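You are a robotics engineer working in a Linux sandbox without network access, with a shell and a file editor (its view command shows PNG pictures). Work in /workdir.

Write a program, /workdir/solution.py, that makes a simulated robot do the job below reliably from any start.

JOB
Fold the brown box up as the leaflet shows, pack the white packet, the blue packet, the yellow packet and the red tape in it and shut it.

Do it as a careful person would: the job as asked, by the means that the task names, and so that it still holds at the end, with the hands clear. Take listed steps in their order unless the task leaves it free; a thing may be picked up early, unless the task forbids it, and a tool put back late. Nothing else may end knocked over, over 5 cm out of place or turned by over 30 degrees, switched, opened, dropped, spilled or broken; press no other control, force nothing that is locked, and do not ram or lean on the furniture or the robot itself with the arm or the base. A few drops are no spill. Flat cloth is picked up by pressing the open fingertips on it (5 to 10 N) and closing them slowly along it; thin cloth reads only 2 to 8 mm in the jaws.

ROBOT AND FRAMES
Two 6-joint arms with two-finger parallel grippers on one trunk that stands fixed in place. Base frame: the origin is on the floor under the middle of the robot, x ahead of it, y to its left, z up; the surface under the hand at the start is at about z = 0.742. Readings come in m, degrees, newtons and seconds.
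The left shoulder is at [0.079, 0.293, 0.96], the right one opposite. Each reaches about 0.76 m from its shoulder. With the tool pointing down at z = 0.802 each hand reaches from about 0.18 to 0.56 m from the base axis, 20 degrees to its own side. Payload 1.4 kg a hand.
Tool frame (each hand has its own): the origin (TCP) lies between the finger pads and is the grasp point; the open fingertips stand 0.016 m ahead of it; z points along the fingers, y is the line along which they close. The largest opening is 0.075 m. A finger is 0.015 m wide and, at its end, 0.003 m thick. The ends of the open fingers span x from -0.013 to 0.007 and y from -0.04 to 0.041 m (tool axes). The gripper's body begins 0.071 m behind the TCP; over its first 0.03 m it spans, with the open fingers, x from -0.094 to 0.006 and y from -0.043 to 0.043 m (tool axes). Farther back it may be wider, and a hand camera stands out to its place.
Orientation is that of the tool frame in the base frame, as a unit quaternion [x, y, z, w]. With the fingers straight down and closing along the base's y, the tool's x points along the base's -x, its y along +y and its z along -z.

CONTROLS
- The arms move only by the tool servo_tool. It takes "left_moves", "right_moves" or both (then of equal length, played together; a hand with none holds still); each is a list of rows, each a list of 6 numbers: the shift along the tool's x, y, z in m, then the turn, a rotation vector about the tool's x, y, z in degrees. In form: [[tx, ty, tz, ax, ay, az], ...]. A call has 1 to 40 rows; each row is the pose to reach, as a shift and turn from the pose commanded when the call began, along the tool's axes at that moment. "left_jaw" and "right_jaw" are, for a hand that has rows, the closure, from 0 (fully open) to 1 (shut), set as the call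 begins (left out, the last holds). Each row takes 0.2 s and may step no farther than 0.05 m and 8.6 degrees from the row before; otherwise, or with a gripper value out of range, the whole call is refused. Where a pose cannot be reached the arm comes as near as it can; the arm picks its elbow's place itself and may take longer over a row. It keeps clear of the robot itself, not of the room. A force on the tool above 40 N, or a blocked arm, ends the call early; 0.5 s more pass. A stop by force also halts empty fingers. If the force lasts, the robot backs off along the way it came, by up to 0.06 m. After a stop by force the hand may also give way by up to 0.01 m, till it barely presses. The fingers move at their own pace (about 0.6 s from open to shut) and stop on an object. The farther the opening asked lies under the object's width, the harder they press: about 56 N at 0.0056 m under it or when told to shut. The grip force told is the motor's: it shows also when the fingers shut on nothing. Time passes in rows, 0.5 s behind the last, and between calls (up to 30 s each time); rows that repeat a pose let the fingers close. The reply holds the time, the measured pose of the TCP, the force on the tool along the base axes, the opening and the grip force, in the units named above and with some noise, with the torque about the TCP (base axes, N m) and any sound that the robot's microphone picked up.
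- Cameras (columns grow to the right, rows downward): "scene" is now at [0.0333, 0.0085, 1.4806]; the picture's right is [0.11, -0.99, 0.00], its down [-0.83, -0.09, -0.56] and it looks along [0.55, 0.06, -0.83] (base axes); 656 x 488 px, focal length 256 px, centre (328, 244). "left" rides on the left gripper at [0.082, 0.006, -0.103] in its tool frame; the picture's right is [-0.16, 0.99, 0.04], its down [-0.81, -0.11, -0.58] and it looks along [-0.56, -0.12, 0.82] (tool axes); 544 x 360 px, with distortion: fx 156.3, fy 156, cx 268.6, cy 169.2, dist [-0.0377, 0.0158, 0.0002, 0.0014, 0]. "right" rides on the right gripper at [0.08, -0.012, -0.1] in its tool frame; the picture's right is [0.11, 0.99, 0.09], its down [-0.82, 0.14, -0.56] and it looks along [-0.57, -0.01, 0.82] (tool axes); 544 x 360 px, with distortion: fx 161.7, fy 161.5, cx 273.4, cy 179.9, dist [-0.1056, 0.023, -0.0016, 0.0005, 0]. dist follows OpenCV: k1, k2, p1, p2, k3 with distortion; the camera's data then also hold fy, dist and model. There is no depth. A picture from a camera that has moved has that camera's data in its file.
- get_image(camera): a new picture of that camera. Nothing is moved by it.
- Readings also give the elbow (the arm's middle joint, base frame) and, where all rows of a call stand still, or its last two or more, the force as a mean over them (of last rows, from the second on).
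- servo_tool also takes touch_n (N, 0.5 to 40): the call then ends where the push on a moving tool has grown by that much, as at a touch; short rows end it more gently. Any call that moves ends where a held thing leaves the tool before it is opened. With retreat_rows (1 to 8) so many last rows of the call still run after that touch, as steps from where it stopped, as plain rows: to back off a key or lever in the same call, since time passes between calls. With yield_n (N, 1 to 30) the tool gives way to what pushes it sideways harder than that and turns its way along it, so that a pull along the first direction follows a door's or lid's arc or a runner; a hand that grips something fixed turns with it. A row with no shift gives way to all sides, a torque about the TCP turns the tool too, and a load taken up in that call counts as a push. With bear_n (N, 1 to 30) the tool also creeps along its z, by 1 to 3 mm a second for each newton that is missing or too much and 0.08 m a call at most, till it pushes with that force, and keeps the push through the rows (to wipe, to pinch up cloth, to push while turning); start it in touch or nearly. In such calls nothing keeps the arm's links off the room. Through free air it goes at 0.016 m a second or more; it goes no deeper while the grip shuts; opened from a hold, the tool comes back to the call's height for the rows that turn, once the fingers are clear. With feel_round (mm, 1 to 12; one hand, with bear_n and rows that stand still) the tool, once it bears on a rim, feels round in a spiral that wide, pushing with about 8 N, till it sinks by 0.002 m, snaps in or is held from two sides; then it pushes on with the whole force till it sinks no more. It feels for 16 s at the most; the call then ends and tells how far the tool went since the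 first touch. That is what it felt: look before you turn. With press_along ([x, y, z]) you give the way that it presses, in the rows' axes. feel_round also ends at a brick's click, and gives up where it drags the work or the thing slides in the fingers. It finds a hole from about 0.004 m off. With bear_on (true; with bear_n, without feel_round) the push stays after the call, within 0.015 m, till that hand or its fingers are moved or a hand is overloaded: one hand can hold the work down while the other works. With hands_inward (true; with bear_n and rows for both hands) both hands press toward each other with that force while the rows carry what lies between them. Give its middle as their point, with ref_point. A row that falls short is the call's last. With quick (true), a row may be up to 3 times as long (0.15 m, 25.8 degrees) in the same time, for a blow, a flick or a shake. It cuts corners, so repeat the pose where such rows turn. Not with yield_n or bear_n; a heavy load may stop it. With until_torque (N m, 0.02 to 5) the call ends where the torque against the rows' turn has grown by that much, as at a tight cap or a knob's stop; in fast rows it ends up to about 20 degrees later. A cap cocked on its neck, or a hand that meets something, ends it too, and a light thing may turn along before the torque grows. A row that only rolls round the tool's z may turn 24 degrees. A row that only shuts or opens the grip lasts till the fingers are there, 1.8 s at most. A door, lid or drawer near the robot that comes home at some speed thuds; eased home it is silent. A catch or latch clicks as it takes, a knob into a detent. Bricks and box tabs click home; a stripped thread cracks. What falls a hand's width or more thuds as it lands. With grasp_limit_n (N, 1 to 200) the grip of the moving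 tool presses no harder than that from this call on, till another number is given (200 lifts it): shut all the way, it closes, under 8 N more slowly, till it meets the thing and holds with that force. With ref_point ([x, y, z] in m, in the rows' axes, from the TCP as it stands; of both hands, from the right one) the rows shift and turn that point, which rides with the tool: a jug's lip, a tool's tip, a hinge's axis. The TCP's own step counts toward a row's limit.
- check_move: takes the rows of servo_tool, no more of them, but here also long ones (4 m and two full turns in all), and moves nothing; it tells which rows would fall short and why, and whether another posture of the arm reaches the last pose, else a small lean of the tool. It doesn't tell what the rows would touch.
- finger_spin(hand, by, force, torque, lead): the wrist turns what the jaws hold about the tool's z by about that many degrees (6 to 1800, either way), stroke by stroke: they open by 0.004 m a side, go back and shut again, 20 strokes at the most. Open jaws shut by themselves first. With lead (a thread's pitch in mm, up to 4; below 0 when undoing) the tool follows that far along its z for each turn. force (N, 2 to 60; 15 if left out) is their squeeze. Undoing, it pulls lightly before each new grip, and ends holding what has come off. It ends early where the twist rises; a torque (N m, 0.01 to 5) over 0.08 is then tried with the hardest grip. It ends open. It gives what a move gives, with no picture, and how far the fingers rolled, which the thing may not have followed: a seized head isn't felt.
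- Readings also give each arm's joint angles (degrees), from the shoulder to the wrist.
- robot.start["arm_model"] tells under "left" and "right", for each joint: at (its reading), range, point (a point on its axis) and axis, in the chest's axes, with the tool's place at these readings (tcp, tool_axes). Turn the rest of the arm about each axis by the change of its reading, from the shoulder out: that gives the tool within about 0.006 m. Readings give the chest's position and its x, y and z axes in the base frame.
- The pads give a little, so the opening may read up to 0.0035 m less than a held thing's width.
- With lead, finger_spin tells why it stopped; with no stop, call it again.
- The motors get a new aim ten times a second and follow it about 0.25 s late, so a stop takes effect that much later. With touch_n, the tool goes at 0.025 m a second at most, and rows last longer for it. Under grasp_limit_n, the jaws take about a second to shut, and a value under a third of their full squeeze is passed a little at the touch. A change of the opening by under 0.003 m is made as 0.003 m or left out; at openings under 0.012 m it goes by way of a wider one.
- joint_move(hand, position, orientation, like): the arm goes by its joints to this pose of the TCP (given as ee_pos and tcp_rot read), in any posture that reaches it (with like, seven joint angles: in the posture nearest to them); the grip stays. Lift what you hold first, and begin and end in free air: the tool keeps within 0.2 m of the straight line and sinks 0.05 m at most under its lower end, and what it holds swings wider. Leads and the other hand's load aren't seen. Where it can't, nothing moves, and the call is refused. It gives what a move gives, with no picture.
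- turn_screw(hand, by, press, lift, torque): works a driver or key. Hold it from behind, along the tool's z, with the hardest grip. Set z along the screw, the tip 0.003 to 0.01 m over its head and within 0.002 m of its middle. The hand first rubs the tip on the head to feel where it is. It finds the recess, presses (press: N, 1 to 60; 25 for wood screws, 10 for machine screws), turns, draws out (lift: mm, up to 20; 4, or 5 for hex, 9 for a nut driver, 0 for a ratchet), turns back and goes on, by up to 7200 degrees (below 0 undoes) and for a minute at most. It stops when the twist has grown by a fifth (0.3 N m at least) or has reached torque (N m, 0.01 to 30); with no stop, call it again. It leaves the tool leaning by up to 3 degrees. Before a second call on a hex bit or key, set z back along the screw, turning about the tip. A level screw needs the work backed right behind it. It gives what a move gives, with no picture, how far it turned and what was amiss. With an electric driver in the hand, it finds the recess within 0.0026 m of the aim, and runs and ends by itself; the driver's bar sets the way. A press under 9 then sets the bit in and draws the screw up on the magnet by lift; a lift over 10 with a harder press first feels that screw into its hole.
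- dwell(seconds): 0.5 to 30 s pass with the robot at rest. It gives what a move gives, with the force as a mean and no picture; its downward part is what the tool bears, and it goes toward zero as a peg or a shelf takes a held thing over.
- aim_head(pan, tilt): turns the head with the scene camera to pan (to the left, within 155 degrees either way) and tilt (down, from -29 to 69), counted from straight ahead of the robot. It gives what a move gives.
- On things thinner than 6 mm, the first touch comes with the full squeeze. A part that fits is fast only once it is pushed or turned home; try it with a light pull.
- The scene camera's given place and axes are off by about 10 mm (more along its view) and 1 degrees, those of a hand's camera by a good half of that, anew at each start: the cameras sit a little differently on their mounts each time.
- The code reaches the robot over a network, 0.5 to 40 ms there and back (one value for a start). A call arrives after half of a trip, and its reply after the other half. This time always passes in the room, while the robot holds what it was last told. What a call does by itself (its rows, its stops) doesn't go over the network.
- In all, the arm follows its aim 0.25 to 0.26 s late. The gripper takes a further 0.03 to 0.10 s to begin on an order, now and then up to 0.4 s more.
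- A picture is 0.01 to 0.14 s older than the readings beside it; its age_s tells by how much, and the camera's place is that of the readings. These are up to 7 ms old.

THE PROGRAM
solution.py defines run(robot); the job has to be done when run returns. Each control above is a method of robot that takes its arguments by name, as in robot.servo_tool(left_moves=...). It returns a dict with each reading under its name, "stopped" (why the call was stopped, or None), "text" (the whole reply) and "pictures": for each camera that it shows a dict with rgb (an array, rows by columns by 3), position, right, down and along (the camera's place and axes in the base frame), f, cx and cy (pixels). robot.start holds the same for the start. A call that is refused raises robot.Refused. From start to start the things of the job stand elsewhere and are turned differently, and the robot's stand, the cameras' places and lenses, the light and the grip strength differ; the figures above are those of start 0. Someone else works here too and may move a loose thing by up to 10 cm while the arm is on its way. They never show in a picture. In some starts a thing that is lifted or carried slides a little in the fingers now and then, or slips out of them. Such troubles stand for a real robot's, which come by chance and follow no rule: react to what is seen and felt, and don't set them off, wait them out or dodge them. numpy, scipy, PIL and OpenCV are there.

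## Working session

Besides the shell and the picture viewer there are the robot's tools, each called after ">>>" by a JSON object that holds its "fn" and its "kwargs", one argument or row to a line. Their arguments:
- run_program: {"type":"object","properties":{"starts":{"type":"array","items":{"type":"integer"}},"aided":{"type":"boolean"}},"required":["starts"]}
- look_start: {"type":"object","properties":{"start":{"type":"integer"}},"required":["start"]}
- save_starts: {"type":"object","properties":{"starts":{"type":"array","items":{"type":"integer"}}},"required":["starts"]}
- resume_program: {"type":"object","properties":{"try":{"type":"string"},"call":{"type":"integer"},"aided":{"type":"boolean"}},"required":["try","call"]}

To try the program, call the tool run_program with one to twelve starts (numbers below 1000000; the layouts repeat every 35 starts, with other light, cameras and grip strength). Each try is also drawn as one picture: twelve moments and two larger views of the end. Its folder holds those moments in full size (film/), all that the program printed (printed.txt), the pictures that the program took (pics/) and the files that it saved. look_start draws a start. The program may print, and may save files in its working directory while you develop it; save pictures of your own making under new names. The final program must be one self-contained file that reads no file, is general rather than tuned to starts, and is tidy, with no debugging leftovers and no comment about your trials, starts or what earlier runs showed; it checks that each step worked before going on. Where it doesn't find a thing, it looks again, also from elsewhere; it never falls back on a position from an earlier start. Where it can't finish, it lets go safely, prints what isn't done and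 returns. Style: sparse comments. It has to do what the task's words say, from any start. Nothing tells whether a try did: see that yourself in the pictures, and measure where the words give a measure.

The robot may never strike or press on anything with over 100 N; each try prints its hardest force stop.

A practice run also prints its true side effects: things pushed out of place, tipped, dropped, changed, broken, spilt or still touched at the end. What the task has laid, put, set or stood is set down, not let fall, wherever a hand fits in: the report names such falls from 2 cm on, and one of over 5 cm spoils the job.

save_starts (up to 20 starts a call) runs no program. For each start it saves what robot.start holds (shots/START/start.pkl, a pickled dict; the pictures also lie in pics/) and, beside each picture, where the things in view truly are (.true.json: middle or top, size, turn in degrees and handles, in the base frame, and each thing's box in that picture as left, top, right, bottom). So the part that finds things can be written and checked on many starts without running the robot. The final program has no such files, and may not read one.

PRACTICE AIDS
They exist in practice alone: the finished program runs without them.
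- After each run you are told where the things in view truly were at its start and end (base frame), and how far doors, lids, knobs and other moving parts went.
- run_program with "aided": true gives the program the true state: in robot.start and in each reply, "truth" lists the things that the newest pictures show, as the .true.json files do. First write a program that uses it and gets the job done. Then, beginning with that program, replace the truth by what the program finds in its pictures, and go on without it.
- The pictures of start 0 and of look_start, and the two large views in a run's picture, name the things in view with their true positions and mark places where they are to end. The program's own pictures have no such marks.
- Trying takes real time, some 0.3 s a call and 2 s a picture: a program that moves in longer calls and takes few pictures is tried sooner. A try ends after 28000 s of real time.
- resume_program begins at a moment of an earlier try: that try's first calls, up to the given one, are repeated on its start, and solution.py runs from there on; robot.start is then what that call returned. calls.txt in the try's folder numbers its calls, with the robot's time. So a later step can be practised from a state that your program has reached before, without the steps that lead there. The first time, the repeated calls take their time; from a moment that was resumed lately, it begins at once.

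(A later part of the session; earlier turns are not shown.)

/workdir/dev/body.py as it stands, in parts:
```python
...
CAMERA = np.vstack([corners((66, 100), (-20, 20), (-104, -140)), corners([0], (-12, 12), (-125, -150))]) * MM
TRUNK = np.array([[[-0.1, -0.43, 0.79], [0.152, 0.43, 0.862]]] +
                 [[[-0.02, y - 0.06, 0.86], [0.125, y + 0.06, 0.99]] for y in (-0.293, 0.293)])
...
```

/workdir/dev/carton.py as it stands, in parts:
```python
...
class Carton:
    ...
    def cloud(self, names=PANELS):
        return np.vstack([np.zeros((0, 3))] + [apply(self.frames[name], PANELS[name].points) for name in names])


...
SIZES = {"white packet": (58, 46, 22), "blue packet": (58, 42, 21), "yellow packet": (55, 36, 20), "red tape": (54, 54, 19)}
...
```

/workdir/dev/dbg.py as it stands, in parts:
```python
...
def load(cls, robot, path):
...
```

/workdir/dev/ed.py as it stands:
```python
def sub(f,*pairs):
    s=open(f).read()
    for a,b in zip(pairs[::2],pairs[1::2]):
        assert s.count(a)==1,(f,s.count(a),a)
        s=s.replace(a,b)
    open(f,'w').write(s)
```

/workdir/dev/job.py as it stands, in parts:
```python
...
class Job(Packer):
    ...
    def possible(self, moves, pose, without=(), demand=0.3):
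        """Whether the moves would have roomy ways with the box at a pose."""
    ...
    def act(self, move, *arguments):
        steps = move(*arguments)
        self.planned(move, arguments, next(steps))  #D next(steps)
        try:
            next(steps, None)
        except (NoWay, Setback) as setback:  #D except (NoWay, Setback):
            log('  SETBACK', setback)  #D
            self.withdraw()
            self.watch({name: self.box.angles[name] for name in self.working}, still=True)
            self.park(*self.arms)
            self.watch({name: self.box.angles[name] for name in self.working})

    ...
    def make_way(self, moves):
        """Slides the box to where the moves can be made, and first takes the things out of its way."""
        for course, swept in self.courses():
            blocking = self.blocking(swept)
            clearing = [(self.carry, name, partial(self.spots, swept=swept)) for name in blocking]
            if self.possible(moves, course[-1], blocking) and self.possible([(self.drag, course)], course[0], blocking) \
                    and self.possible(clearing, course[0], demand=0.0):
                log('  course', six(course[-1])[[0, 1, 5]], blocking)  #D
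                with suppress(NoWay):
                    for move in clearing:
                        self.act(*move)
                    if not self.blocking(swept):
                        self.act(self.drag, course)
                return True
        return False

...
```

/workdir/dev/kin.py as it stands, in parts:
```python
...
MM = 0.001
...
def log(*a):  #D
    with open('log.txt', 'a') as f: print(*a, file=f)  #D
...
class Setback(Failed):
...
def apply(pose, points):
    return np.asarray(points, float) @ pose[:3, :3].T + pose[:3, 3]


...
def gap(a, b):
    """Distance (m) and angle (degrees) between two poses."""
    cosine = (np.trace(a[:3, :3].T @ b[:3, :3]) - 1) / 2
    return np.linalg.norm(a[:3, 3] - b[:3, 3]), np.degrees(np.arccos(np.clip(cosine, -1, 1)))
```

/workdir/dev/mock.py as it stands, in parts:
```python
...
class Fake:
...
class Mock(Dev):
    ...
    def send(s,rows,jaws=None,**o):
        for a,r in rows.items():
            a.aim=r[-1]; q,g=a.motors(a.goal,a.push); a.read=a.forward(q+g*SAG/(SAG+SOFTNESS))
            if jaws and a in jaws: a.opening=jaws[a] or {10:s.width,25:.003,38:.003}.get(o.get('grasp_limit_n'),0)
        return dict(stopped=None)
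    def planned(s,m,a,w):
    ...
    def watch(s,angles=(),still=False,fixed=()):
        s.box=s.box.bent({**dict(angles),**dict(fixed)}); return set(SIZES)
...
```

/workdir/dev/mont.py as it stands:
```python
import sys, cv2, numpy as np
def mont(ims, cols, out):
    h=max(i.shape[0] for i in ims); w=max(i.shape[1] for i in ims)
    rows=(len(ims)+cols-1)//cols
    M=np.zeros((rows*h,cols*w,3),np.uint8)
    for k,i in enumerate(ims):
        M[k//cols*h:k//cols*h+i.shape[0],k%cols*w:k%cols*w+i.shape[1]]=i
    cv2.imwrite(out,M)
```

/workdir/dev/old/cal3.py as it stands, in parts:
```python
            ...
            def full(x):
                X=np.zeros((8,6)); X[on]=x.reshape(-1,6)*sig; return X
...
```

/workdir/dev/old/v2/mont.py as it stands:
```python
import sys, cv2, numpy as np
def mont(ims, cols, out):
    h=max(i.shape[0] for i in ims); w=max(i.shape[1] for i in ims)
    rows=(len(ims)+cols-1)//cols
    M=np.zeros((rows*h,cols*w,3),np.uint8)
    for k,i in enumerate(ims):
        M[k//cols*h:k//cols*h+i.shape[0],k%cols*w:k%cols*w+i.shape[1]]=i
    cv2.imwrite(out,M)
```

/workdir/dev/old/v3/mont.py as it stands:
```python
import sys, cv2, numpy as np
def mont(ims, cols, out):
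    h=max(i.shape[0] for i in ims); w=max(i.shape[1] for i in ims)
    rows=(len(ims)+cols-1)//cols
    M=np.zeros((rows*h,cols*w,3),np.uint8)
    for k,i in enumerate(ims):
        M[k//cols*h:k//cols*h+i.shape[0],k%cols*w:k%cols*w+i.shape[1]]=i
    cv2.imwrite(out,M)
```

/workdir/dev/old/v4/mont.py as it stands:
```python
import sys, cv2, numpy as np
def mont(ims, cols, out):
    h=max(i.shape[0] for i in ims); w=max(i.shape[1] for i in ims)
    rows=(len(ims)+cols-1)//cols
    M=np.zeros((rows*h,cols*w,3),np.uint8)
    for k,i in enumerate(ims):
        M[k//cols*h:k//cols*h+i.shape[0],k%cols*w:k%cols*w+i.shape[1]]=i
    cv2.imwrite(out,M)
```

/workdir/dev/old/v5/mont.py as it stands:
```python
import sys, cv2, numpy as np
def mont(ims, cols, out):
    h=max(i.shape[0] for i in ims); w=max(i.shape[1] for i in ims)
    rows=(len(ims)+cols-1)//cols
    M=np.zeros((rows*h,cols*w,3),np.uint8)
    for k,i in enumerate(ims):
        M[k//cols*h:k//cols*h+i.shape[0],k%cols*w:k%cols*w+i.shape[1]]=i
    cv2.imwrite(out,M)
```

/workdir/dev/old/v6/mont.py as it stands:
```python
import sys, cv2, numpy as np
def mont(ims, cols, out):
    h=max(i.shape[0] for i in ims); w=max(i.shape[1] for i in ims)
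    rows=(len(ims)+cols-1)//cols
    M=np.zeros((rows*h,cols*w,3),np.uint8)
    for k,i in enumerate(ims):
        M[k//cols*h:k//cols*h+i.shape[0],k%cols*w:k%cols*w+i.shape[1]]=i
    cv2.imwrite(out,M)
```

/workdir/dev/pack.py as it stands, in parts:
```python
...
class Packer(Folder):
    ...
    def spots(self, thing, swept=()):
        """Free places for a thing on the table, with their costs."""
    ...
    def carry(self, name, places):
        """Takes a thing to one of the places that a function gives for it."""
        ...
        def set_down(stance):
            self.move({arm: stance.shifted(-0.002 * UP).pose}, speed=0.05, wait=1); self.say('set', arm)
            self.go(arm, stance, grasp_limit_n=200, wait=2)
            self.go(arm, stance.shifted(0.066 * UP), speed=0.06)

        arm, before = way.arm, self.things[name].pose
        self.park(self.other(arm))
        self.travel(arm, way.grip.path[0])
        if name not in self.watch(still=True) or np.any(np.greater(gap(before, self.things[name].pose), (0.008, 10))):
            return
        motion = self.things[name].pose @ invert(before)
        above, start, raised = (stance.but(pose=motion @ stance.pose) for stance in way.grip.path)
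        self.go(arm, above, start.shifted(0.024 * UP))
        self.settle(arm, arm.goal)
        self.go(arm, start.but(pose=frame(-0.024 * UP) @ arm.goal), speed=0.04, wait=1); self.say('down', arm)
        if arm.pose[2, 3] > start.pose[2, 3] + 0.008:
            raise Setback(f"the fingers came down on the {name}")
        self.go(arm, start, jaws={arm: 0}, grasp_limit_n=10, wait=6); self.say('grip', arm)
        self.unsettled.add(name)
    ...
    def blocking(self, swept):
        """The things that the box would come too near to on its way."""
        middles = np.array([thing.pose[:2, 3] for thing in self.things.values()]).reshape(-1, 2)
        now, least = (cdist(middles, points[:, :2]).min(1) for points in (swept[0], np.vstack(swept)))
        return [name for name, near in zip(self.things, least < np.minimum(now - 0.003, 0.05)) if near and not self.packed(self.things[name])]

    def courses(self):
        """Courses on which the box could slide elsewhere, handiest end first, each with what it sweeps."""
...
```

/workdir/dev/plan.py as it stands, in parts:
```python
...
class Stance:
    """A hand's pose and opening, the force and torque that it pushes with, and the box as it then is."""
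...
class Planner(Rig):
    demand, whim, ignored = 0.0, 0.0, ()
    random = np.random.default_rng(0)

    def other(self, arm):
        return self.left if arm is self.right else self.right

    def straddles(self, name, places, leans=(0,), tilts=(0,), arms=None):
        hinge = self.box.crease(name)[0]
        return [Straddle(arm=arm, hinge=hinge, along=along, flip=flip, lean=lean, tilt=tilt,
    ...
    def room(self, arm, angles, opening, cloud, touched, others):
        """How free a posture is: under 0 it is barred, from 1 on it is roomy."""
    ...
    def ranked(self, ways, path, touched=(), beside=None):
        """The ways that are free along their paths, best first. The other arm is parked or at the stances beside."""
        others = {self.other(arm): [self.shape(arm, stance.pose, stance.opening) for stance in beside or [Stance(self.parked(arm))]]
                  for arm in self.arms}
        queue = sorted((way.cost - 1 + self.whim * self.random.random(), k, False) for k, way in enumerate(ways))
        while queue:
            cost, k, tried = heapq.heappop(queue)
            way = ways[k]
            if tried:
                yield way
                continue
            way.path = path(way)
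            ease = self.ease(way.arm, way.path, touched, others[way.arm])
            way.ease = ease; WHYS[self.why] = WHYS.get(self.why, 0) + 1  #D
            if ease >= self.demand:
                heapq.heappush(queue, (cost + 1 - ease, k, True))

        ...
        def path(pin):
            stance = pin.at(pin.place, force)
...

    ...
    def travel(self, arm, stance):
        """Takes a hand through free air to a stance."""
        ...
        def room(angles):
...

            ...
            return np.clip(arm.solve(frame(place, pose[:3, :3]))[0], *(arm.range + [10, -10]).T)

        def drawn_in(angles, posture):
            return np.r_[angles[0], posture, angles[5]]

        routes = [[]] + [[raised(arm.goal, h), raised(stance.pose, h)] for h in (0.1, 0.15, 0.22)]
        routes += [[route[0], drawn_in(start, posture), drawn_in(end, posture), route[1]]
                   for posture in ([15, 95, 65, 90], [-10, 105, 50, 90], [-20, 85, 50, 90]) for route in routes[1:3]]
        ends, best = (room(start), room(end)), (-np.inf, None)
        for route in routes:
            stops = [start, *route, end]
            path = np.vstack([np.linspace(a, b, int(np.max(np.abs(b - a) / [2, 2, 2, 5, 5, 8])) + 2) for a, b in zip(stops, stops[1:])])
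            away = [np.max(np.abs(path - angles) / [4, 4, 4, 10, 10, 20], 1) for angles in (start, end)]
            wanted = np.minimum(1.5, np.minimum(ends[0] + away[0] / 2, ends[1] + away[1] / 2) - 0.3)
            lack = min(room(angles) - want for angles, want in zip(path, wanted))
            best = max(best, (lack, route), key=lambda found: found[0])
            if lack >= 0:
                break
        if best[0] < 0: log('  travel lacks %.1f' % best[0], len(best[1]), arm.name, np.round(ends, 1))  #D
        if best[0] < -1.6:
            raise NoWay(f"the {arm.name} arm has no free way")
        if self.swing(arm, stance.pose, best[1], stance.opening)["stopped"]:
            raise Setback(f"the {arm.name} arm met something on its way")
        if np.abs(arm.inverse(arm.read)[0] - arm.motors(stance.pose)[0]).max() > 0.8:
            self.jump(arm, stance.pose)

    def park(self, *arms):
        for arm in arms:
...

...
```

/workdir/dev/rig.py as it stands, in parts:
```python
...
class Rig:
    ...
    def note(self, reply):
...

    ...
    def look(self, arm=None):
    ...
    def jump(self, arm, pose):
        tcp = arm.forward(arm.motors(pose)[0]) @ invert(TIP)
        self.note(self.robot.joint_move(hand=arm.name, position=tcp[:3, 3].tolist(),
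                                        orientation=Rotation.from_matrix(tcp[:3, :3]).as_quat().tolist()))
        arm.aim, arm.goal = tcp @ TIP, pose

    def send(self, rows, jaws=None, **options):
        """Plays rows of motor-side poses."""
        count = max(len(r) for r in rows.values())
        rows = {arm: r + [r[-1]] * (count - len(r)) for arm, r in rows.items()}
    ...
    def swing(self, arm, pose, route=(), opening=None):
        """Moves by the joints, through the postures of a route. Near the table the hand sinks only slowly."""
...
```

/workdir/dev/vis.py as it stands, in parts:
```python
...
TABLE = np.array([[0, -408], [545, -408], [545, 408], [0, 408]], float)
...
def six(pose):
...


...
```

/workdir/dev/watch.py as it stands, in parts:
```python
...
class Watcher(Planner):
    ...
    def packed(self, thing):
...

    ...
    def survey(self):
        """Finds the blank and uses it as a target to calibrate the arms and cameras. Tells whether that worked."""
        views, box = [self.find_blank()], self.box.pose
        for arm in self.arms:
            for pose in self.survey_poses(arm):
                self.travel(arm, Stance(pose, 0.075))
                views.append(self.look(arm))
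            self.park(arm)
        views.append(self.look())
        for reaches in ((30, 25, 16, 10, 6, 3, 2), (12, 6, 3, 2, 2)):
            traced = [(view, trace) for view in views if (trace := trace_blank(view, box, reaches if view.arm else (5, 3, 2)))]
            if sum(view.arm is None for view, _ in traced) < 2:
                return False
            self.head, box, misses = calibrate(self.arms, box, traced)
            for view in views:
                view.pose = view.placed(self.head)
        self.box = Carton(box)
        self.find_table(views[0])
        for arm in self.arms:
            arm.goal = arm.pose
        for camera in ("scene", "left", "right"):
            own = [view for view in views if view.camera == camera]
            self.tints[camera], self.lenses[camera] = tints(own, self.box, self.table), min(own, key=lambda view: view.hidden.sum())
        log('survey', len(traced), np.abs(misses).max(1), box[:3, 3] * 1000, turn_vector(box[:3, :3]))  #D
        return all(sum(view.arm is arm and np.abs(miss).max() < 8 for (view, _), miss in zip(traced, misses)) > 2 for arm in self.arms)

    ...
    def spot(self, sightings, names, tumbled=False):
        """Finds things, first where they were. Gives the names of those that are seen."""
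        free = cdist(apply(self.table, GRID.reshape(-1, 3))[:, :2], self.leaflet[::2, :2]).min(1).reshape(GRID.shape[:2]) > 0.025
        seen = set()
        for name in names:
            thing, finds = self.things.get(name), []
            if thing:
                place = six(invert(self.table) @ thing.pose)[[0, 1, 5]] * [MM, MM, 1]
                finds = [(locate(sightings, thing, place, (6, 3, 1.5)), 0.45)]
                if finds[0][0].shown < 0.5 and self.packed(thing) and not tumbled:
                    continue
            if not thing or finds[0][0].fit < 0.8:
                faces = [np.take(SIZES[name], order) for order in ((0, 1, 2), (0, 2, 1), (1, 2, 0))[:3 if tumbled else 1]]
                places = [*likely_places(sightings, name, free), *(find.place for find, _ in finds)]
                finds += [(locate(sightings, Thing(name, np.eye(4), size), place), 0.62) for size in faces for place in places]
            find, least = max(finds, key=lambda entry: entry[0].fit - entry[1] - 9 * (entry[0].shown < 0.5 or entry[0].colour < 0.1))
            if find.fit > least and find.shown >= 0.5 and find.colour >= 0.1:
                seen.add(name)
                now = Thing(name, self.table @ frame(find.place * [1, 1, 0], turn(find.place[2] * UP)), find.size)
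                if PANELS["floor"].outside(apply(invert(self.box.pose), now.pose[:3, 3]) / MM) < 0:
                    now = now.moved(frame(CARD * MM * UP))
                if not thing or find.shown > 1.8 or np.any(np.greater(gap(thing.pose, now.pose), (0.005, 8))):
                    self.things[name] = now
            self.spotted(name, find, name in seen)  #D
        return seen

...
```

```bash
cd /workdir/dev; cat spot.py; grep -h " spot " ../runs/10[0-3]*/log.txt | grep False | awk '{print $3,$4,$6,$8,$10}' | sort | uniq -c | sort -k4 | tail -30
```

```text
from track import *

# ---------------------------------------------------------------- finding the things

# The colours of each thing's body and printed band against the table's: red over green, green over blue, brightness.
PRINTS = {"white packet": ((0.04, 0.02, 0.48), (0.19, 0.06, 0.12)), "blue packet": ((-0.17, -0.15, 0.22), (-0.17, -0.22, -0.05)),
          "yellow packet": ((0.17, 0.72, 0.15), (0.09, 0.1, -0.2)), "red tape": ((0.95, 0.08, -0.3), (0.95, 0.08, -0.3))}
COLOUR_STEPS = np.float32([0.06, 0.07, 0.12])
GRID = corners(range(0, 480, 6), range(-402, 438, 6), [15]).reshape(80, 140, 3) * MM


def off_hue(colours, hue):
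    """How far colours are from a hue, which may be paler or stronger."""
    (x, y), (u, v) = np.moveaxis(colours[..., :2], -1, 0), np.moveaxis(hue[..., :2], -1, 0)
    share = np.clip((x * u + y * v) / (u * u + v * v), 0.65, 1.6)
    return (x - share * u) ** 2 + (y - share * v) ** 2


class Sighting:
    """What a picture says of the things that lie on the table or in the box."""

    def __init__(self, evidence, table, box, tall):
        view = self.view = evidence.view
        self.evidence, self.seen, self.card = evidence, invert(view.pose) @ table, (evidence.tint[1] - evidence.tint[0]) / COLOUR_STEPS[:2]
        for points in tall:
            view.hide(apply(invert(view.pose), points[points[:, 2] > table[2, 3] + 0.022]), 1)
        colours = np.float32(np.dstack([chroma(view.rgb) - evidence.tint[0], np.log(view.rgb.sum(2) + 18)]) / COLOUR_STEPS)
        self.colours = [np.dstack([cv2.GaussianBlur(colours, (0, 0), k / 2), ndimage.morphological_gradient(colours[..., 2], 2 * k + 1)]) for k in (1, 2, 3, 4)]
        self.masks = np.dstack([view.hidden, cv2.erode(silhouette(view, box_borders(view, box)), np.ones((5, 5)))])
        colours, on_card, ground = self.at(GRID, 0)
        ground &= on_card | (np.hypot(colours[..., 0], colours[..., 1]) < 1)
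        ground &= ndimage.morphological_gradient(colours[..., 2], 3) < 1.5
        self.light = ndimage.gaussian_filter(ground * colours[..., 2], 6) / ndimage.gaussian_filter(ground + 1e-6, 6)

    def at(self, points, blur):
        """The colours at points of the table's frame, whether card is behind them, and whether they are in sight."""
        local = np.float32(points) @ np.float32(self.seen[:3, :3].T) + np.float32(self.seen[:3, 3])
        pixels = self.view.pixels(local)
        masks = sample(self.masks, pixels) > 0
        return sample(self.colours[blur], pixels), masks[..., 1], self.view.shows(local, 1) & ~masks[..., 0]

    def likeness(self, name, points, wanted, light, blur=0):
        """From -1 where points look like the ground or another thing to 1 where they have the wanted colours."""
        colours, on_card, shown = self.at(points, blur)
        colours[..., 2] -= light
        wanted = wanted / COLOUR_STEPS
        rivals = [self.card] + [PRINTS[other][0] / COLOUR_STEPS for other in PRINTS if other not in (name, "white packet")]
        ground = np.min([off_hue(colours, hue) for hue in rivals] + [np.sum(colours[..., :3] ** 2, -1) + 99 * on_card], 0)
        miss = off_hue(colours, wanted) + np.fmax(np.abs(colours[..., 2] - wanted[..., 2]) - 2 - 2 * on_card, 0) ** 2
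        return (ground - miss) / (ground + miss + 2) * shown, np.tanh(colours[..., 3] / 3) * shown, shown

    def scores(self, thing, places):
        """For each of the places (x, y, turn): how well the thing fits, how its body's colour does, and how much of that shows."""
        eye = invert(self.seen)[:3, 3] - [*places[:, :2].mean(0), 0]
        scale = self.view.focal[0] * MM / np.linalg.norm(eye)
        cell = np.argmin(np.linalg.norm(GRID[..., :2] - places[:, :2].mean(0), axis=2))
        spins = Rotation.from_rotvec(places[:, 2:] * UP, degrees=True).as_matrix().transpose(0, 2, 1)
        origins = (places * [1, 1, 0])[:, None]

        (body, band), height = np.array(PRINTS[thing.name]), thing.size[2] * MM * UP
        edge, ways = rim(thing.outline, 6.9)
        outward = np.cross(ways, UP)
        top = np.vstack([edge - 3 * outward, edge[::2] - 8 * outward[::2] if thing.round else edge[::2] * [0.6, 0.45, 0]])
        banded = (top[:, 1] > 0.14 * thing.size[1]) & (thing.size[2] < 25) & (not thing.round)
        border = corners(np.linspace(-0.42, 0.42, 8) * thing.size[0], 0.14 * thing.size[1] + np.array([-1.5, 2]), [0])
        top, edge, border = (points * MM @ spins + origins for points in (top, edge, border))
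        ways, outward = ways @ spins, outward @ spins
        facing = (outward @ unit(eye) > 0.08)[..., None]

        like = partial(self.likeness, thing.name, light=self.light.flat[cell], blur=min(int(2.5 * scale), 3))
        printed, busy, shown = like(top + height, np.where(banded[:, None], band, body))
        sides, around = (like(points, body * [1, 1, np.nan]) for points in (edge + height / 2, edge + height * ~facing + (3 + 1 / scale) * MM * outward))
        fits = printed @ np.where(banded, 0.6, 1) + (busy - 0.5 * shown) @ banded
        fits += 0.5 * (sides[0] * facing[..., 0] - np.maximum(around[0], around[1]) + 0.3 * around[2]).sum(1)
        colours, _, clear = self.at(border + height, 0)
        fits += 1.5 * banded.any() * (np.tanh((colours[:, ::2, 2] - colours[:, 1::2, 2]) / 2 - 0.3) * clear[:, ::2] * clear[:, 1::2]).sum(1)
        for weight, points in ((1, edge + height), (0.6 * facing[..., 0], edge)):
            pixels, ahead = (self.view.pixels(apply(self.seen, points + shift * ways)) for shift in (0, MM))
            fits -= (weight * (self.evidence.across(pixels, unit(ahead - pixels)) + 0.15) * self.at(points, 0)[2]).sum(1)
        return np.array([fits / len(banded), printed[:, ~banded].mean(1), shown.mean(1)]) * np.clip(5 * scale * unit(eye)[2] - 0.4, 0, 3)


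def locate(sightings, thing, place, widths=(13, 6, 3, 1.5)):
    """The best place near a given one: how well it fits, how plainly it is seen and how like the thing it is coloured."""
    wide = widths[0] > 6
    shifts = np.linspace(-widths[0], widths[0], 5 + 2 * wide) * MM
    places = place + corners(shifts, shifts, [0] if thing.round else range(0, 360, 15) if wide else shifts * 1800)
    fits, colours, shown = sum(sighting.scores(thing, places) for sighting in sightings)
    if len(widths) == 1:
        k = np.argmax(fits)
        return SimpleNamespace(place=places[k], size=thing.size, fit=fits[k] / (shown[k] + 0.2), shown=shown[k], colour=colours[k] / (shown[k] + 0.2))
    sectors = (places[:, 2] - place[2] + 40) // 90
    starts = [places[np.argmax(np.where(sectors == sector, fits, -99))] for sector in set(sectors)]
    return max((locate(sightings, thing, start, widths[1:]) for start in starts), key=lambda found: found.fit * found.shown ** 0.5)


def likely_places(sightings, name, free):
    """The places where the pictures show most of a thing's colour."""
    likeness = sum(np.maximum(each.likeness(name, GRID, PRINTS[name][0], each.light)[0], -0.3) for each in sightings)
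    likeness = ndimage.gaussian_filter(likeness, 2.8) - ndimage.gaussian_filter(likeness, 7) / 2
    peaks = np.where((likeness == ndimage.maximum_filter(likeness, 7)) & free, likeness, -9)
    return GRID.reshape(-1, 3)[np.argsort(-peaks, None)[:3]] * [1, 1, 0]
      1 b False 0.19 1.1 0.14
      1 b False 0.19 1.4 0.14
      1 b False 0.20 1.0 0.14
      1 r False 0.21 0.9 0.10
      1 y False 0.23 0.5 0.27
      1 b False 0.23 0.8 0.18
      1 b False 0.24 1.0 0.00
      1 b False 0.25 0.7 0.19
      1 w False 0.34 1.2 0.28
      1 w False 0.37 0.6 0.33
      1 w False 0.37 1.1 0.57
      1 r False 0.39 0.6 0.34
      1 w False 0.41 0.6 0.10
      1 y False 0.41 0.7 0.46
      1 y False 0.42 0.6 0.34
      1 y False 0.42 0.7 0.38
      1 y False 0.42 0.7 0.44
      1 w False 0.44 0.5 0.37
      1 b False 0.44 0.9 0.24
      1 y False 0.48 1.5 0.01
      1 w False 0.49 0.7 0.22
      1 y False 0.50 0.5 0.32
      1 y False 0.50 1.6 0.01
      1 y False 0.51 1.5 0.00
      1 y False 0.51 1.6 0.01
      1 w False 0.52 0.6 0.47
      1 b False 0.56 3.5 0.28
      1 y False 0.57 0.6 0.00
      2 w False 0.60 3.1 -0.13
      1 w False 0.66 0.2 0.17
```

```bash
cd /workdir/dev; cp -r . /tmp/dev_bak 2>/dev/null; mkdir -p old/v7; cp *.py old/v7/; cat ed.py; cat ../runs/103_start243/log.txt | cut -c1-420; sed -n 20,30p ../runs/103_start243/calls.txt | cut -c1-200; ls ../runs/103_start243/pics ../runs/103_start243/film | grep -v json | tr '\n' ' '
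```

```text
def sub(f,*pairs):
    s=open(f).read()
    for a,b in zip(pairs[::2],pairs[1::2]):
        assert s.count(a)==1,(f,s.count(a),a)
        s=s.replace(a,b)
    open(f,'w').write(s)
blank 0.44
table 0.84 0.31 [202.7  -0.4 742.    0.    0.  -41. ] [370.    1.7   0.    0.    0.    1. ]
  # 27 servo_tool  ["right hand out of reach, approached as far as the arm can: row 13 (row 13: the arm would meet the robot's body; short by 0.009 m and 1.0 degrees)", 'the right forearm leant on something, up to 22 N']
END 28 Refused('it found no way there; nothing moved') {} [('travel', 1259), ('jump', 981), ('call', 2331), ('call', 68), ('_answer', 54)]
  # 29 servo_tool  ["right hand out of reach, approached as far as the arm can: row 2 (row 2: the arm would meet the robot's body; short by 0.005 m and 0.0 degrees)", 'the right forearm leant on something, up to 21 N']
  # 30 servo_tool  ["right hand out of reach, approached as far as the arm can: row 1 (row 1: the arm would meet the robot's body; short by 0.006 m and 0.0 degrees)", 'the right forearm leant on something, up to 19 N']
  # 31 servo_tool  ["right hand out of reach, approached as far as the arm can: row 1 (row 1: the arm would meet the robot's body; short by 0.011 m and 0.0 degrees)", 'the right forearm leant on something, up to 19 N']
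  # 32 servo_tool  ['the right forearm leant on something, up to 19 N']
DONE 33 59.1
20 34.6 s servo_tool
21 34.6 s get_image
22 38.6 s servo_tool
23 44.2 s servo_tool
24 44.2 s get_image
25 47.2 s servo_tool
26 47.3 s get_image
27 50.6 s servo_tool
28 51.6 s servo_tool
29 52.3 s servo_tool
30 53.1 s servo_tool
../runs/103_start243/film: 00_0s.png 01_6s.png 02_7s.png 03_19s.png 04_26s.png 05_32s.png 06_32s.png 07_39s.png 08_44s.png 09_51s.png 10_58s.png 11_59s.png  ../runs/103_start243/pics: 000_left.png 000_right.png 000_scene.png 007_scene.png 010_left.png 012_left.png 015_left.png 018_left.png 020_left.png 023_left.png 025_left.png 030_right.png 032_right.png 
```

```bash
cd /workdir/dev; rm -f ../view/a.png; python3 -c "
from mont import *
d='../runs/103_start243/'
mont([cv2.resize(cv2.imread(d+n+'.png'),(656,488)) for n in ('pics/007_scene','film/08_44s','film/09_51s','film/11_59s')],2,'../view/a.png')"
```

```text
(no output)
```

View /workdir/view/a.png

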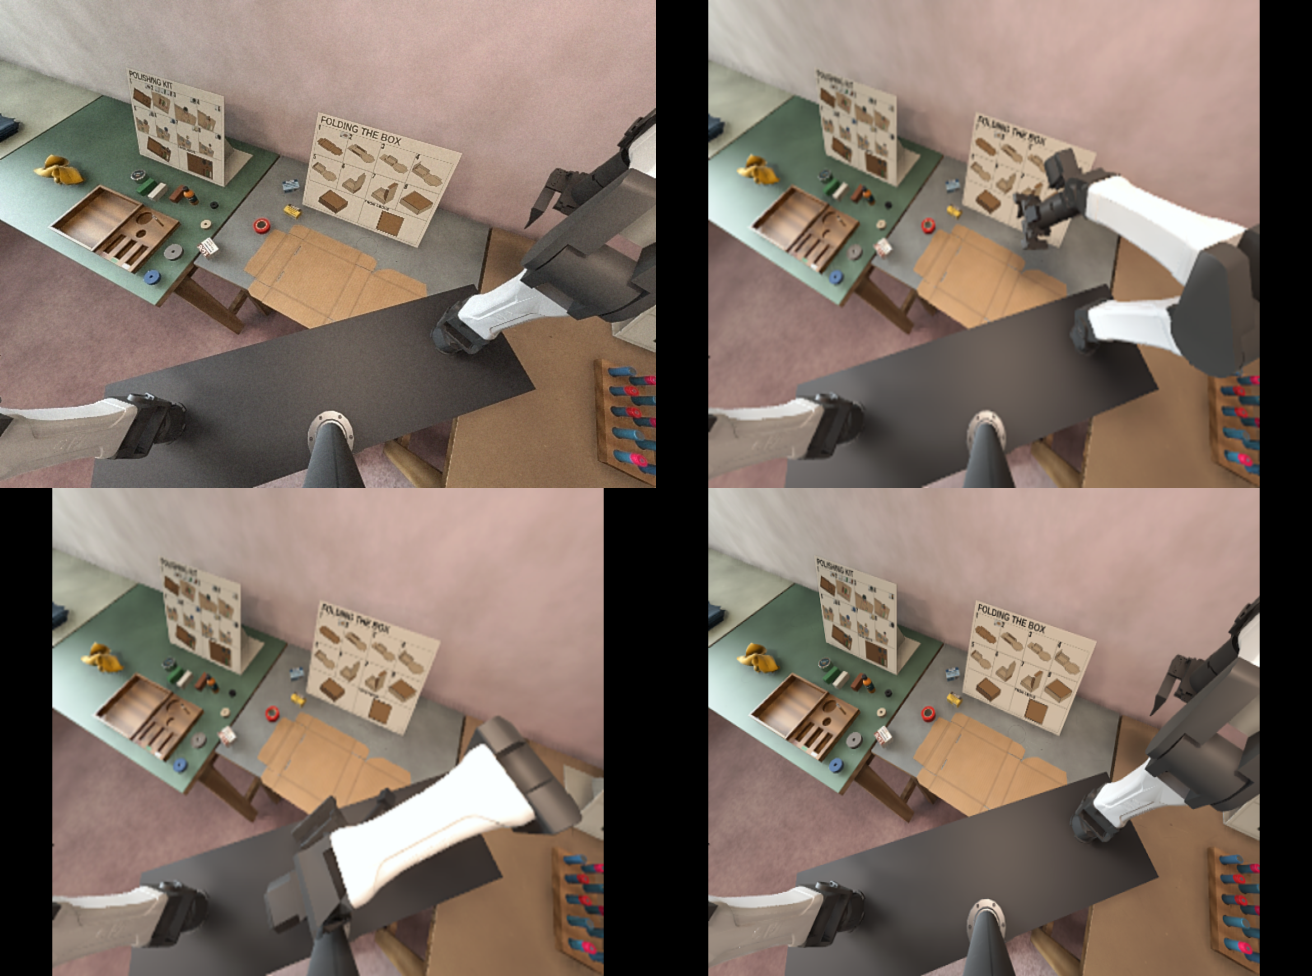

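```bash
cd /workdir/dev; grep -n "^class\|^import\|^from\|^def log\|WHYS" -A1 kin.py | head -60; cat > /tmp/e.py <<'E'
from ed import sub
sub('body.py','''TRUNK = np.array([[[-0.1, -0.43, 0.79], [0.152, 0.43, 0.862]]] +''','''TRUNK = np.array([[[-0.1, -0.43, 0.79], [0.152, 0.43, 0.862]], [[-0.1, -0.06, 0.86], [0.06, 0.06, 1.6]]] +''')
sub('plan.py','''        ends, best = (room(start), room(end)), (-np.inf, None)
        for route in routes:
            stops = [start, *route, end]
''','''        ends, best = (room(start), room(end)), (-np.inf, None)
        for tries in range(300):
            if tries >= len(routes):
                varied = (best[1] or routes[1]) + self.random.normal(size=(len(best[1]) or 2, 6)) * [8, 12, 12, 15, 8, 15]
                routes.append(list(np.clip(varied, *(arm.range + [10, -10]).T)))
            stops = [start, *routes[tries], end]
''','''            lack = min(room(angles) - want for angles, want in zip(path, wanted))
            best = max(best, (lack, route), key=lambda found: found[0])
            if lack >= 0:
                break
''','''            spare = np.inf
            for k in self.random.permutation(len(path)):
                if (spare := min(spare, room(path[k]) - wanted[k])) <= best[0]:
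                    break
            else:
                best = spare, routes[tries]
            if best[0] >= -tries / 400:
                break
''','''log('  travel lacks %.1f' % best[0], len(best[1])''','''log('  travel lacks %.1f' % best[0], tries, len(best[1])''',
'''        if best[0] < 0: log''','''        if best[0] < 0 or tries > 9: log''',
'''        if self.swing(arm, stance.pose, best[1], stance.opening)["stopped"]:
''','''        reply = self.swing(arm, stance.pose, best[1], stance.opening)
        if reply["stopped"] or "leant" in reply["text"]:
''')
sub('rig.py','''        self.note(self.robot.joint_move(hand=arm.name, position=tcp[:3, 3].tolist(),
                                        orientation=Rotation.from_matrix(tcp[:3, :3]).as_quat().tolist()))
''','''        try:
            self.note(self.robot.joint_move(hand=arm.name, position=tcp[:3, 3].tolist(),
                                            orientation=Rotation.from_matrix(tcp[:3, :3]).as_quat().tolist()))
        except self.robot.Refused:
            arm.aim, arm.goal = arm.read, arm.pose
            raise Setback(f"the {arm.name} arm doesn't get to its place")
''')
E
python3 /tmp/e.py 2>&1 || (cp /tmp/e.py e_.py; python3 e_.py)
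cat > t9.py <<'E'
from mock import *
s=load(Mock,None,'103_start227/557'); s.robot=Fake(None)
w,g=next(s.carry('white packet',s.slots))
open('log.txt','w')
for k in range(5):
    t=time.time(); s.travel(w.arm,g.path[0]); s.park(w.arm); print(time.time()-t)
E
OMP_NUM_THREADS=1 python3 t9.py; cat log.txt; grep -l "leant" ../runs/10*/log.txt ../runs/09*/log.txt
```

```text
1:import heapq
2:from contextlib import suppress
3:from copy import copy
4:from functools import lru_cache, partial
5:from itertools import islice, product
6:from types import SimpleNamespace
7-
8:import cv2
9:import numpy as np
10:from scipy import ndimage
11:from scipy.optimize import least_squares
12:from scipy.spatial import ConvexHull
13:from scipy.spatial.distance import cdist
14:from scipy.spatial.transform import Rotation
15-
--
20:WHYS = {}  #D
21:def log(*a):  #D
22-    with open('log.txt', 'a') as f: print(*a, file=f)  #D
23:class Failed(Exception):
24-    pass
--
27:class NoWay(Failed):
28-    pass
--
31:class Setback(Failed):
32-    pass
Traceback (most recent call last):
  File "/tmp/e.py", line 1, in <module>
    from ed import sub
ModuleNotFoundError: No module named 'ed'
  travel lacks 0.6 12 4 right [6.8 2.4]
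../runs/103_start243/log.txtTraceback (most recent call last):
  File "/workdir/dev/t9.py", line 6, in <module>
    t=time.time(); s.travel(w.arm,g.path[0]); s.park(w.arm); print(time.time()-t)
                   ~~~~~~~~^^^^^^^^^^^^^^^^^
  File "/workdir/dev/plan.py", line 215, in travel
    if reply["stopped"] or "leant" in reply["text"]:
                                      ~~~~~^^^^^^^^
KeyError: 'text'
```

```bash
cd /workdir/dev; cat > e_.py <<'E'
from ed import sub
sub('mock.py','return dict(stopped=None)','return dict(stopped=None,text="")')
sub('plan.py','demand, whim, ignored = 0.0, 0.0, ()','demand, whim, setbacks, ignored = 0.0, 0.0, 0, ()',
'''        queue = sorted((way.cost - 1 + self.whim * self.random.random(), k, False) for k, way in enumerate(ways))
''','''        whim = max(self.whim, 0.4 * min(self.setbacks - 1, 3))
        queue = sorted((way.cost - 1 + whim * self.random.random(), k, False) for k, way in enumerate(ways))
''')
sub('job.py','''            next(steps, None)
        except (NoWay, Setback) as setback:  #D except (NoWay, Setback):
            log('  SETBACK', setback)  #D
''','''            next(steps, None)
            self.setbacks = 0
        except (NoWay, Setback) as setback:  #D except (NoWay, Setback):
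            log('  SETBACK', setback)  #D
            self.setbacks += 1
''')
sub('pack.py','''        if name not in self.watch(still=True) or np.any(np.greater(gap(before, self.things[name].pose), (0.008, 10))):
            return
''','''        if name not in self.watch(still=True) and not self.setbacks:
            raise Setback(f"the {name} is not seen under the hand")
        if np.any(np.greater(gap(before, self.things[name].pose), (0.008, 10))):
            return
''')
sub('watch.py','''                self.travel(arm, Stance(pose, 0.075))
                views.append(self.look(arm))
''','''                with suppress(NoWay, Setback):
                    self.travel(arm, Stance(pose, 0.075))
                    views.append(self.look(arm))
''','''                with suppress(NoWay):
                    self.park(self.other(arm))''','''                with suppress(NoWay, Setback):
                    self.park(self.other(arm))''',
'''                if finds[0][0].shown < 0.5 and self.packed(thing) and not tumbled:
                    continue
''','''                if finds[0][0].shown < 0.5 and self.packed(thing) and not tumbled:
                    continue
                finds[0][0].colour += 2 * max(finds[0][0].fit - 0.45, 0)
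''')
E
python3 e_.py; OMP_NUM_THREADS=1 python3 t9.py; cat log.txt; grep -v "^  " ../runs/103_start226/log.txt | cut -c1-150; grep "course\|no way" ../runs/103_start226/log.txt | cut -c1-200
```

```text
1.3364944458007812
1.4019718170166016
1.554915189743042
1.4299256801605225
1.4205377101898193
  travel lacks 0.6 12 4 right [6.8 2.4]
  travel lacks 0.9 10 4 right [2.4 6.8]
  travel lacks 0.9 11 4 right [6.8 2.4]
  travel lacks 0.6 10 4 right [2.4 6.8]
  travel lacks 0.7 11 4 right [6.8 2.4]
  travel lacks 0.0 21 4 right [2.4 6.8]
  travel lacks 0.1 11 4 right [6.8 2.4]
  travel lacks 0.3 18 4 right [2.4 6.8]
  travel lacks 0.9 13 4 right [6.8 2.4]
  travel lacks 0.9 13 4 right [2.4 6.8]
blank 0.46
table 0.62 0.26 [166.3 -68.8 742.    0.    0.  -39.3] [351.8  11.9   0.    0.    0.    1. ]
table 0.94 0.35 [165.3 -59.  734.5   0.    0.  -38.2] [352.  -0.   0.   0.   0.   0.]
survey 9 [0.2 0.6 0.8 1.2 1.4 1.  0.7 0.8 0.1] [ 313.4 -141.7  736. ] [  0.    0.  145.8]
blank 0.51
table 0.85 0.32 [162.8 -58.1 742.    0.    0.  -38.3] [348.6  -0.9   0.    0.    0.    0.3]
table 0.94 0.33 [165.2 -58.2 735.3   0.    0.  -38.3] [352.   0.   0.   0.   0.   0.]
survey 10 [0.1 0.7 0.3 0.5 1.2 0.8 1.  0.7 0.4 0.1] [ 313.3 -140.9  736.8] [  0.    0.  145.7]
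77 stroke left side 150 r(0,180,0,30)1.0
92 stroke left side 150 r(0,180,0,30)1.0
107 stroke left side 150 r(0,180,0,30)1.0
132 stroke left side 150 r(0,180,0,30)1.0
154 lay_over left side 150 r(0,180,0,28)1.0
170 drag  r(0,180,0,90)1.0 [ 334.6 -166.4  141.7]
178 stroke right side 150 r(50,0,0,30)0.9
195 stroke right side 150 r(36,0,0,30)1.0
208 stroke right side 150 r(36,0,0,30)1.0
225 stroke right side 150 r(22,0,0,30)1.0
241 lay_over right side 150 r(25,0,0,28)1.0
256 drag  r(0,180,0,90)1.0 [ 237.5 -128.   165.7]
271 fold_ear left front ear 150 l(15,90,0)1.0 r(0,-90,20)1.0
285 drag  r(0,180,0,90)1.0 [ 318.9 -154.   141.7]
294 fold_ear right front ear 150 l(15,90,0)1.0 r(0,45,0)1.0
309 fold_ear left back ear 150 r(15,-90,0)0.5 l(15,0,0)1.0
321 carry blue packet  r()0.6 r(180,44,44)0.6
338 carry red tape  r()0.6 r(30,34,34)1.0
355 drag  r(0,180,0,90)1.0 [427.5 -48.6 133.7]
363 fold_ear right back ear 150 r(0,45,0)1.0 l(15,0,0)1.0
384 stroke inner wall 50 l(-22,0,-12,30)1.0
402 drag  r(0,180,0,90)1.0 [408.9 -72.1 141.7]
413 raise_front l(0,0,-24,-36)1.0 r(15,-45,0)1.0
431 crease_top l(-12,0,-20,5)0.9
445 roll_front l(-25,0,-24,-46)1.0 r(30,-90,0)0.7
496 roll_front l(-25,0,-24,-46)1.0 r(30,-90,0)0.7
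545 lock_front 0 l(-5,0,90)1.0
554 stroke left wing 165 r(-30,180,0,30)0.5
571 stroke left wing 165 r(-30,180,0,30)0.7
588 stroke left wing 165 r(-30,180,-12,30)1.0
607 stroke left wing 165 r(-30,180,-12,26)1.0
625 drag  l(0,0,0,90)1.0 [480.4 -13.8 141.7]
634 stroke right wing 165 r(30,0,12,26)1.0
654 stroke right wing 165 r(30,0,12,18)0.9
674 drag  l(0,0,0,90)1.0 [483.2  22.1 149.7]
682 stroke right wing 165 r(15,0,0,30)1.0
700 stroke right wing 165 r(0,0,0,30)1.0
715 stroke right wing 165 r(0,0,0,30)1.0
733 stroke right wing 165 r(0,0,0,30)1.0
749 stroke flap 97 r(0,180,0,22)0.8
766 stroke flap 97 r(50,180,-12,30)1.0
781 stroke flap 97 r(50,180,-12,30)1.0
797 carry white packet  l()0.2 l(180,0,0)1.0
END 813 NoWay('no hand gets at the lid') {'reach': 28944, 'virtual': 16501, 'leaflet0': 48, 'plate0': 285, 'leaflet1': 4, 'plate': 40, 'things5': 130,
DONE 817 1885.3
  no way no hand gets at the right side {'reach': 388, 'virtual': 396}
  course [ 334.6 -166.4  141.7] []
  no way no hand gets at the left front ear {'reach': 2042, 'touched1': 3, 'leaflet': 4, 'leaflet1': 4, 'things': 1, 'things1': 1, 'virtual': 486, 'arm0': 159, 'plate0': 21, 'things2': 1, 'arm1': 1, '
  course [ 237.5 -128.   165.7] []
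  no way no hand gets at the right front ear {'plate0': 40}
  course [ 318.9 -154.   141.7] []
  no way no hand gets at the right back ear {'plate0': 23, 'reach': 17}
  course [427.5 -48.6 133.7] ['blue packet', 'red tape']
  no way no hand gets at the inner wall {'reach': 128}
  course [408.9 -72.1 141.7] []
  no way no hand gets at the right wing {'reach': 368, 'virtual': 188, 'plate0': 4}
  course [480.4 -13.8 141.7] []
  course [483.2  22.1 149.7] []
  no way no hand gets at the lid {'reach': 96, 'things': 4, 'leaflet': 1, 'plate0': 1}
  course [420.4  71.6 165.7] ['white packet', 'yellow packet']
  no way no hand gets at the lid {'things1': 17, 'things': 19, 'reach': 3388, 'plate': 8, 'plate4': 216, 'plate3': 384, 'plate2': 297, 'plate1': 259, 'things5': 6, 'plate6': 2, 'leaflet': 1, 'plate0':
```

```bash
cd /workdir/dev; cat > top.py <<'E'
from mock import *
def top(s,extra=()):
    im=np.full((640,760,3),255,np.uint8); P=lambda p:(int(380-p[1]*700),int(600-p[0]*700))
    cv2.polylines(im,[np.array([P(p) for p in apply(s.table,np.c_[TABLE,np.zeros(4)]*MM)])],True,(0,0,0))
    cv2.rectangle(im,P((-.05,.405)),P((.125,-.405)),(90,90,90))
    for p in s.leaflet: cv2.circle(im,P(p),1,(0,160,0))
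    for p in s.box.cloud(): cv2.circle(im,P(p),1,(40,120,180))
    for c in extra:
        for p in c: cv2.circle(im,P(p),1,(255,0,255))
    for n,t in s.things.items():
        for p in t.cloud: cv2.circle(im,P(p),1,dict(w=(150,150,150),b=(255,0,0),y=(0,200,230),r=(0,0,255))[n[0]])
    for a in s.arms: cv2.circle(im,P(a.points[0]),5,(0,0,0)); cv2.circle(im,P(a.points[0]),int(.56*700),(200,200,200))
    return im
E
cat > t9.py <<'E'
from top import *
from mont import mont
ims=[]
s=load(Mock,None,'103_start226/77'); ims.append(top(s))
import glob
last=max(int(os.path.basename(f)[:-4]) for f in glob.glob('../runs/103_start226/rec/*.pkl')); print(last)
s=load(Mock,None,f'103_start226/{last}'); s.robot=Fake(None); s.whim=0; ims.append(top(s))
mont(ims,2,'../view/a.png')
t=time.time(); moves=[(s.raise_back,),(s.shut,)]
C=s.courses(); print(len(C))
for course,swept in C:
    b=s.blocking(swept)
    if s.possible(moves,course[-1],list(SIZES)):
        print(six(course[-1])[[0,1,5]],b,s.possible(moves,course[-1],b),s.possible([(s.drag,course)],course[0],b),[s.possible([(s.carry,n,partial(s.spots,swept=swept))],course[0],demand=0.) for n in b],[len(s.spots(s.things[n],swept))//12 for n in b])
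print(time.time()-t)
E
rm -f ../view/a.png; OMP_NUM_THREADS=1 python3 t9.py
```

```text
813
439
[420.4  71.6 165.7] ['yellow packet'] True True [False] [16]
[386.1  60.5 165.7] ['white packet', 'yellow packet'] True True [False, False] [16, 16]
[420.4  71.6 157.7] ['white packet', 'yellow packet'] True True [False, False] [16, 16]
[404.7  84.  165.7] ['white packet', 'yellow packet'] True True [False, False] [16, 16]
197.0470848083496
```

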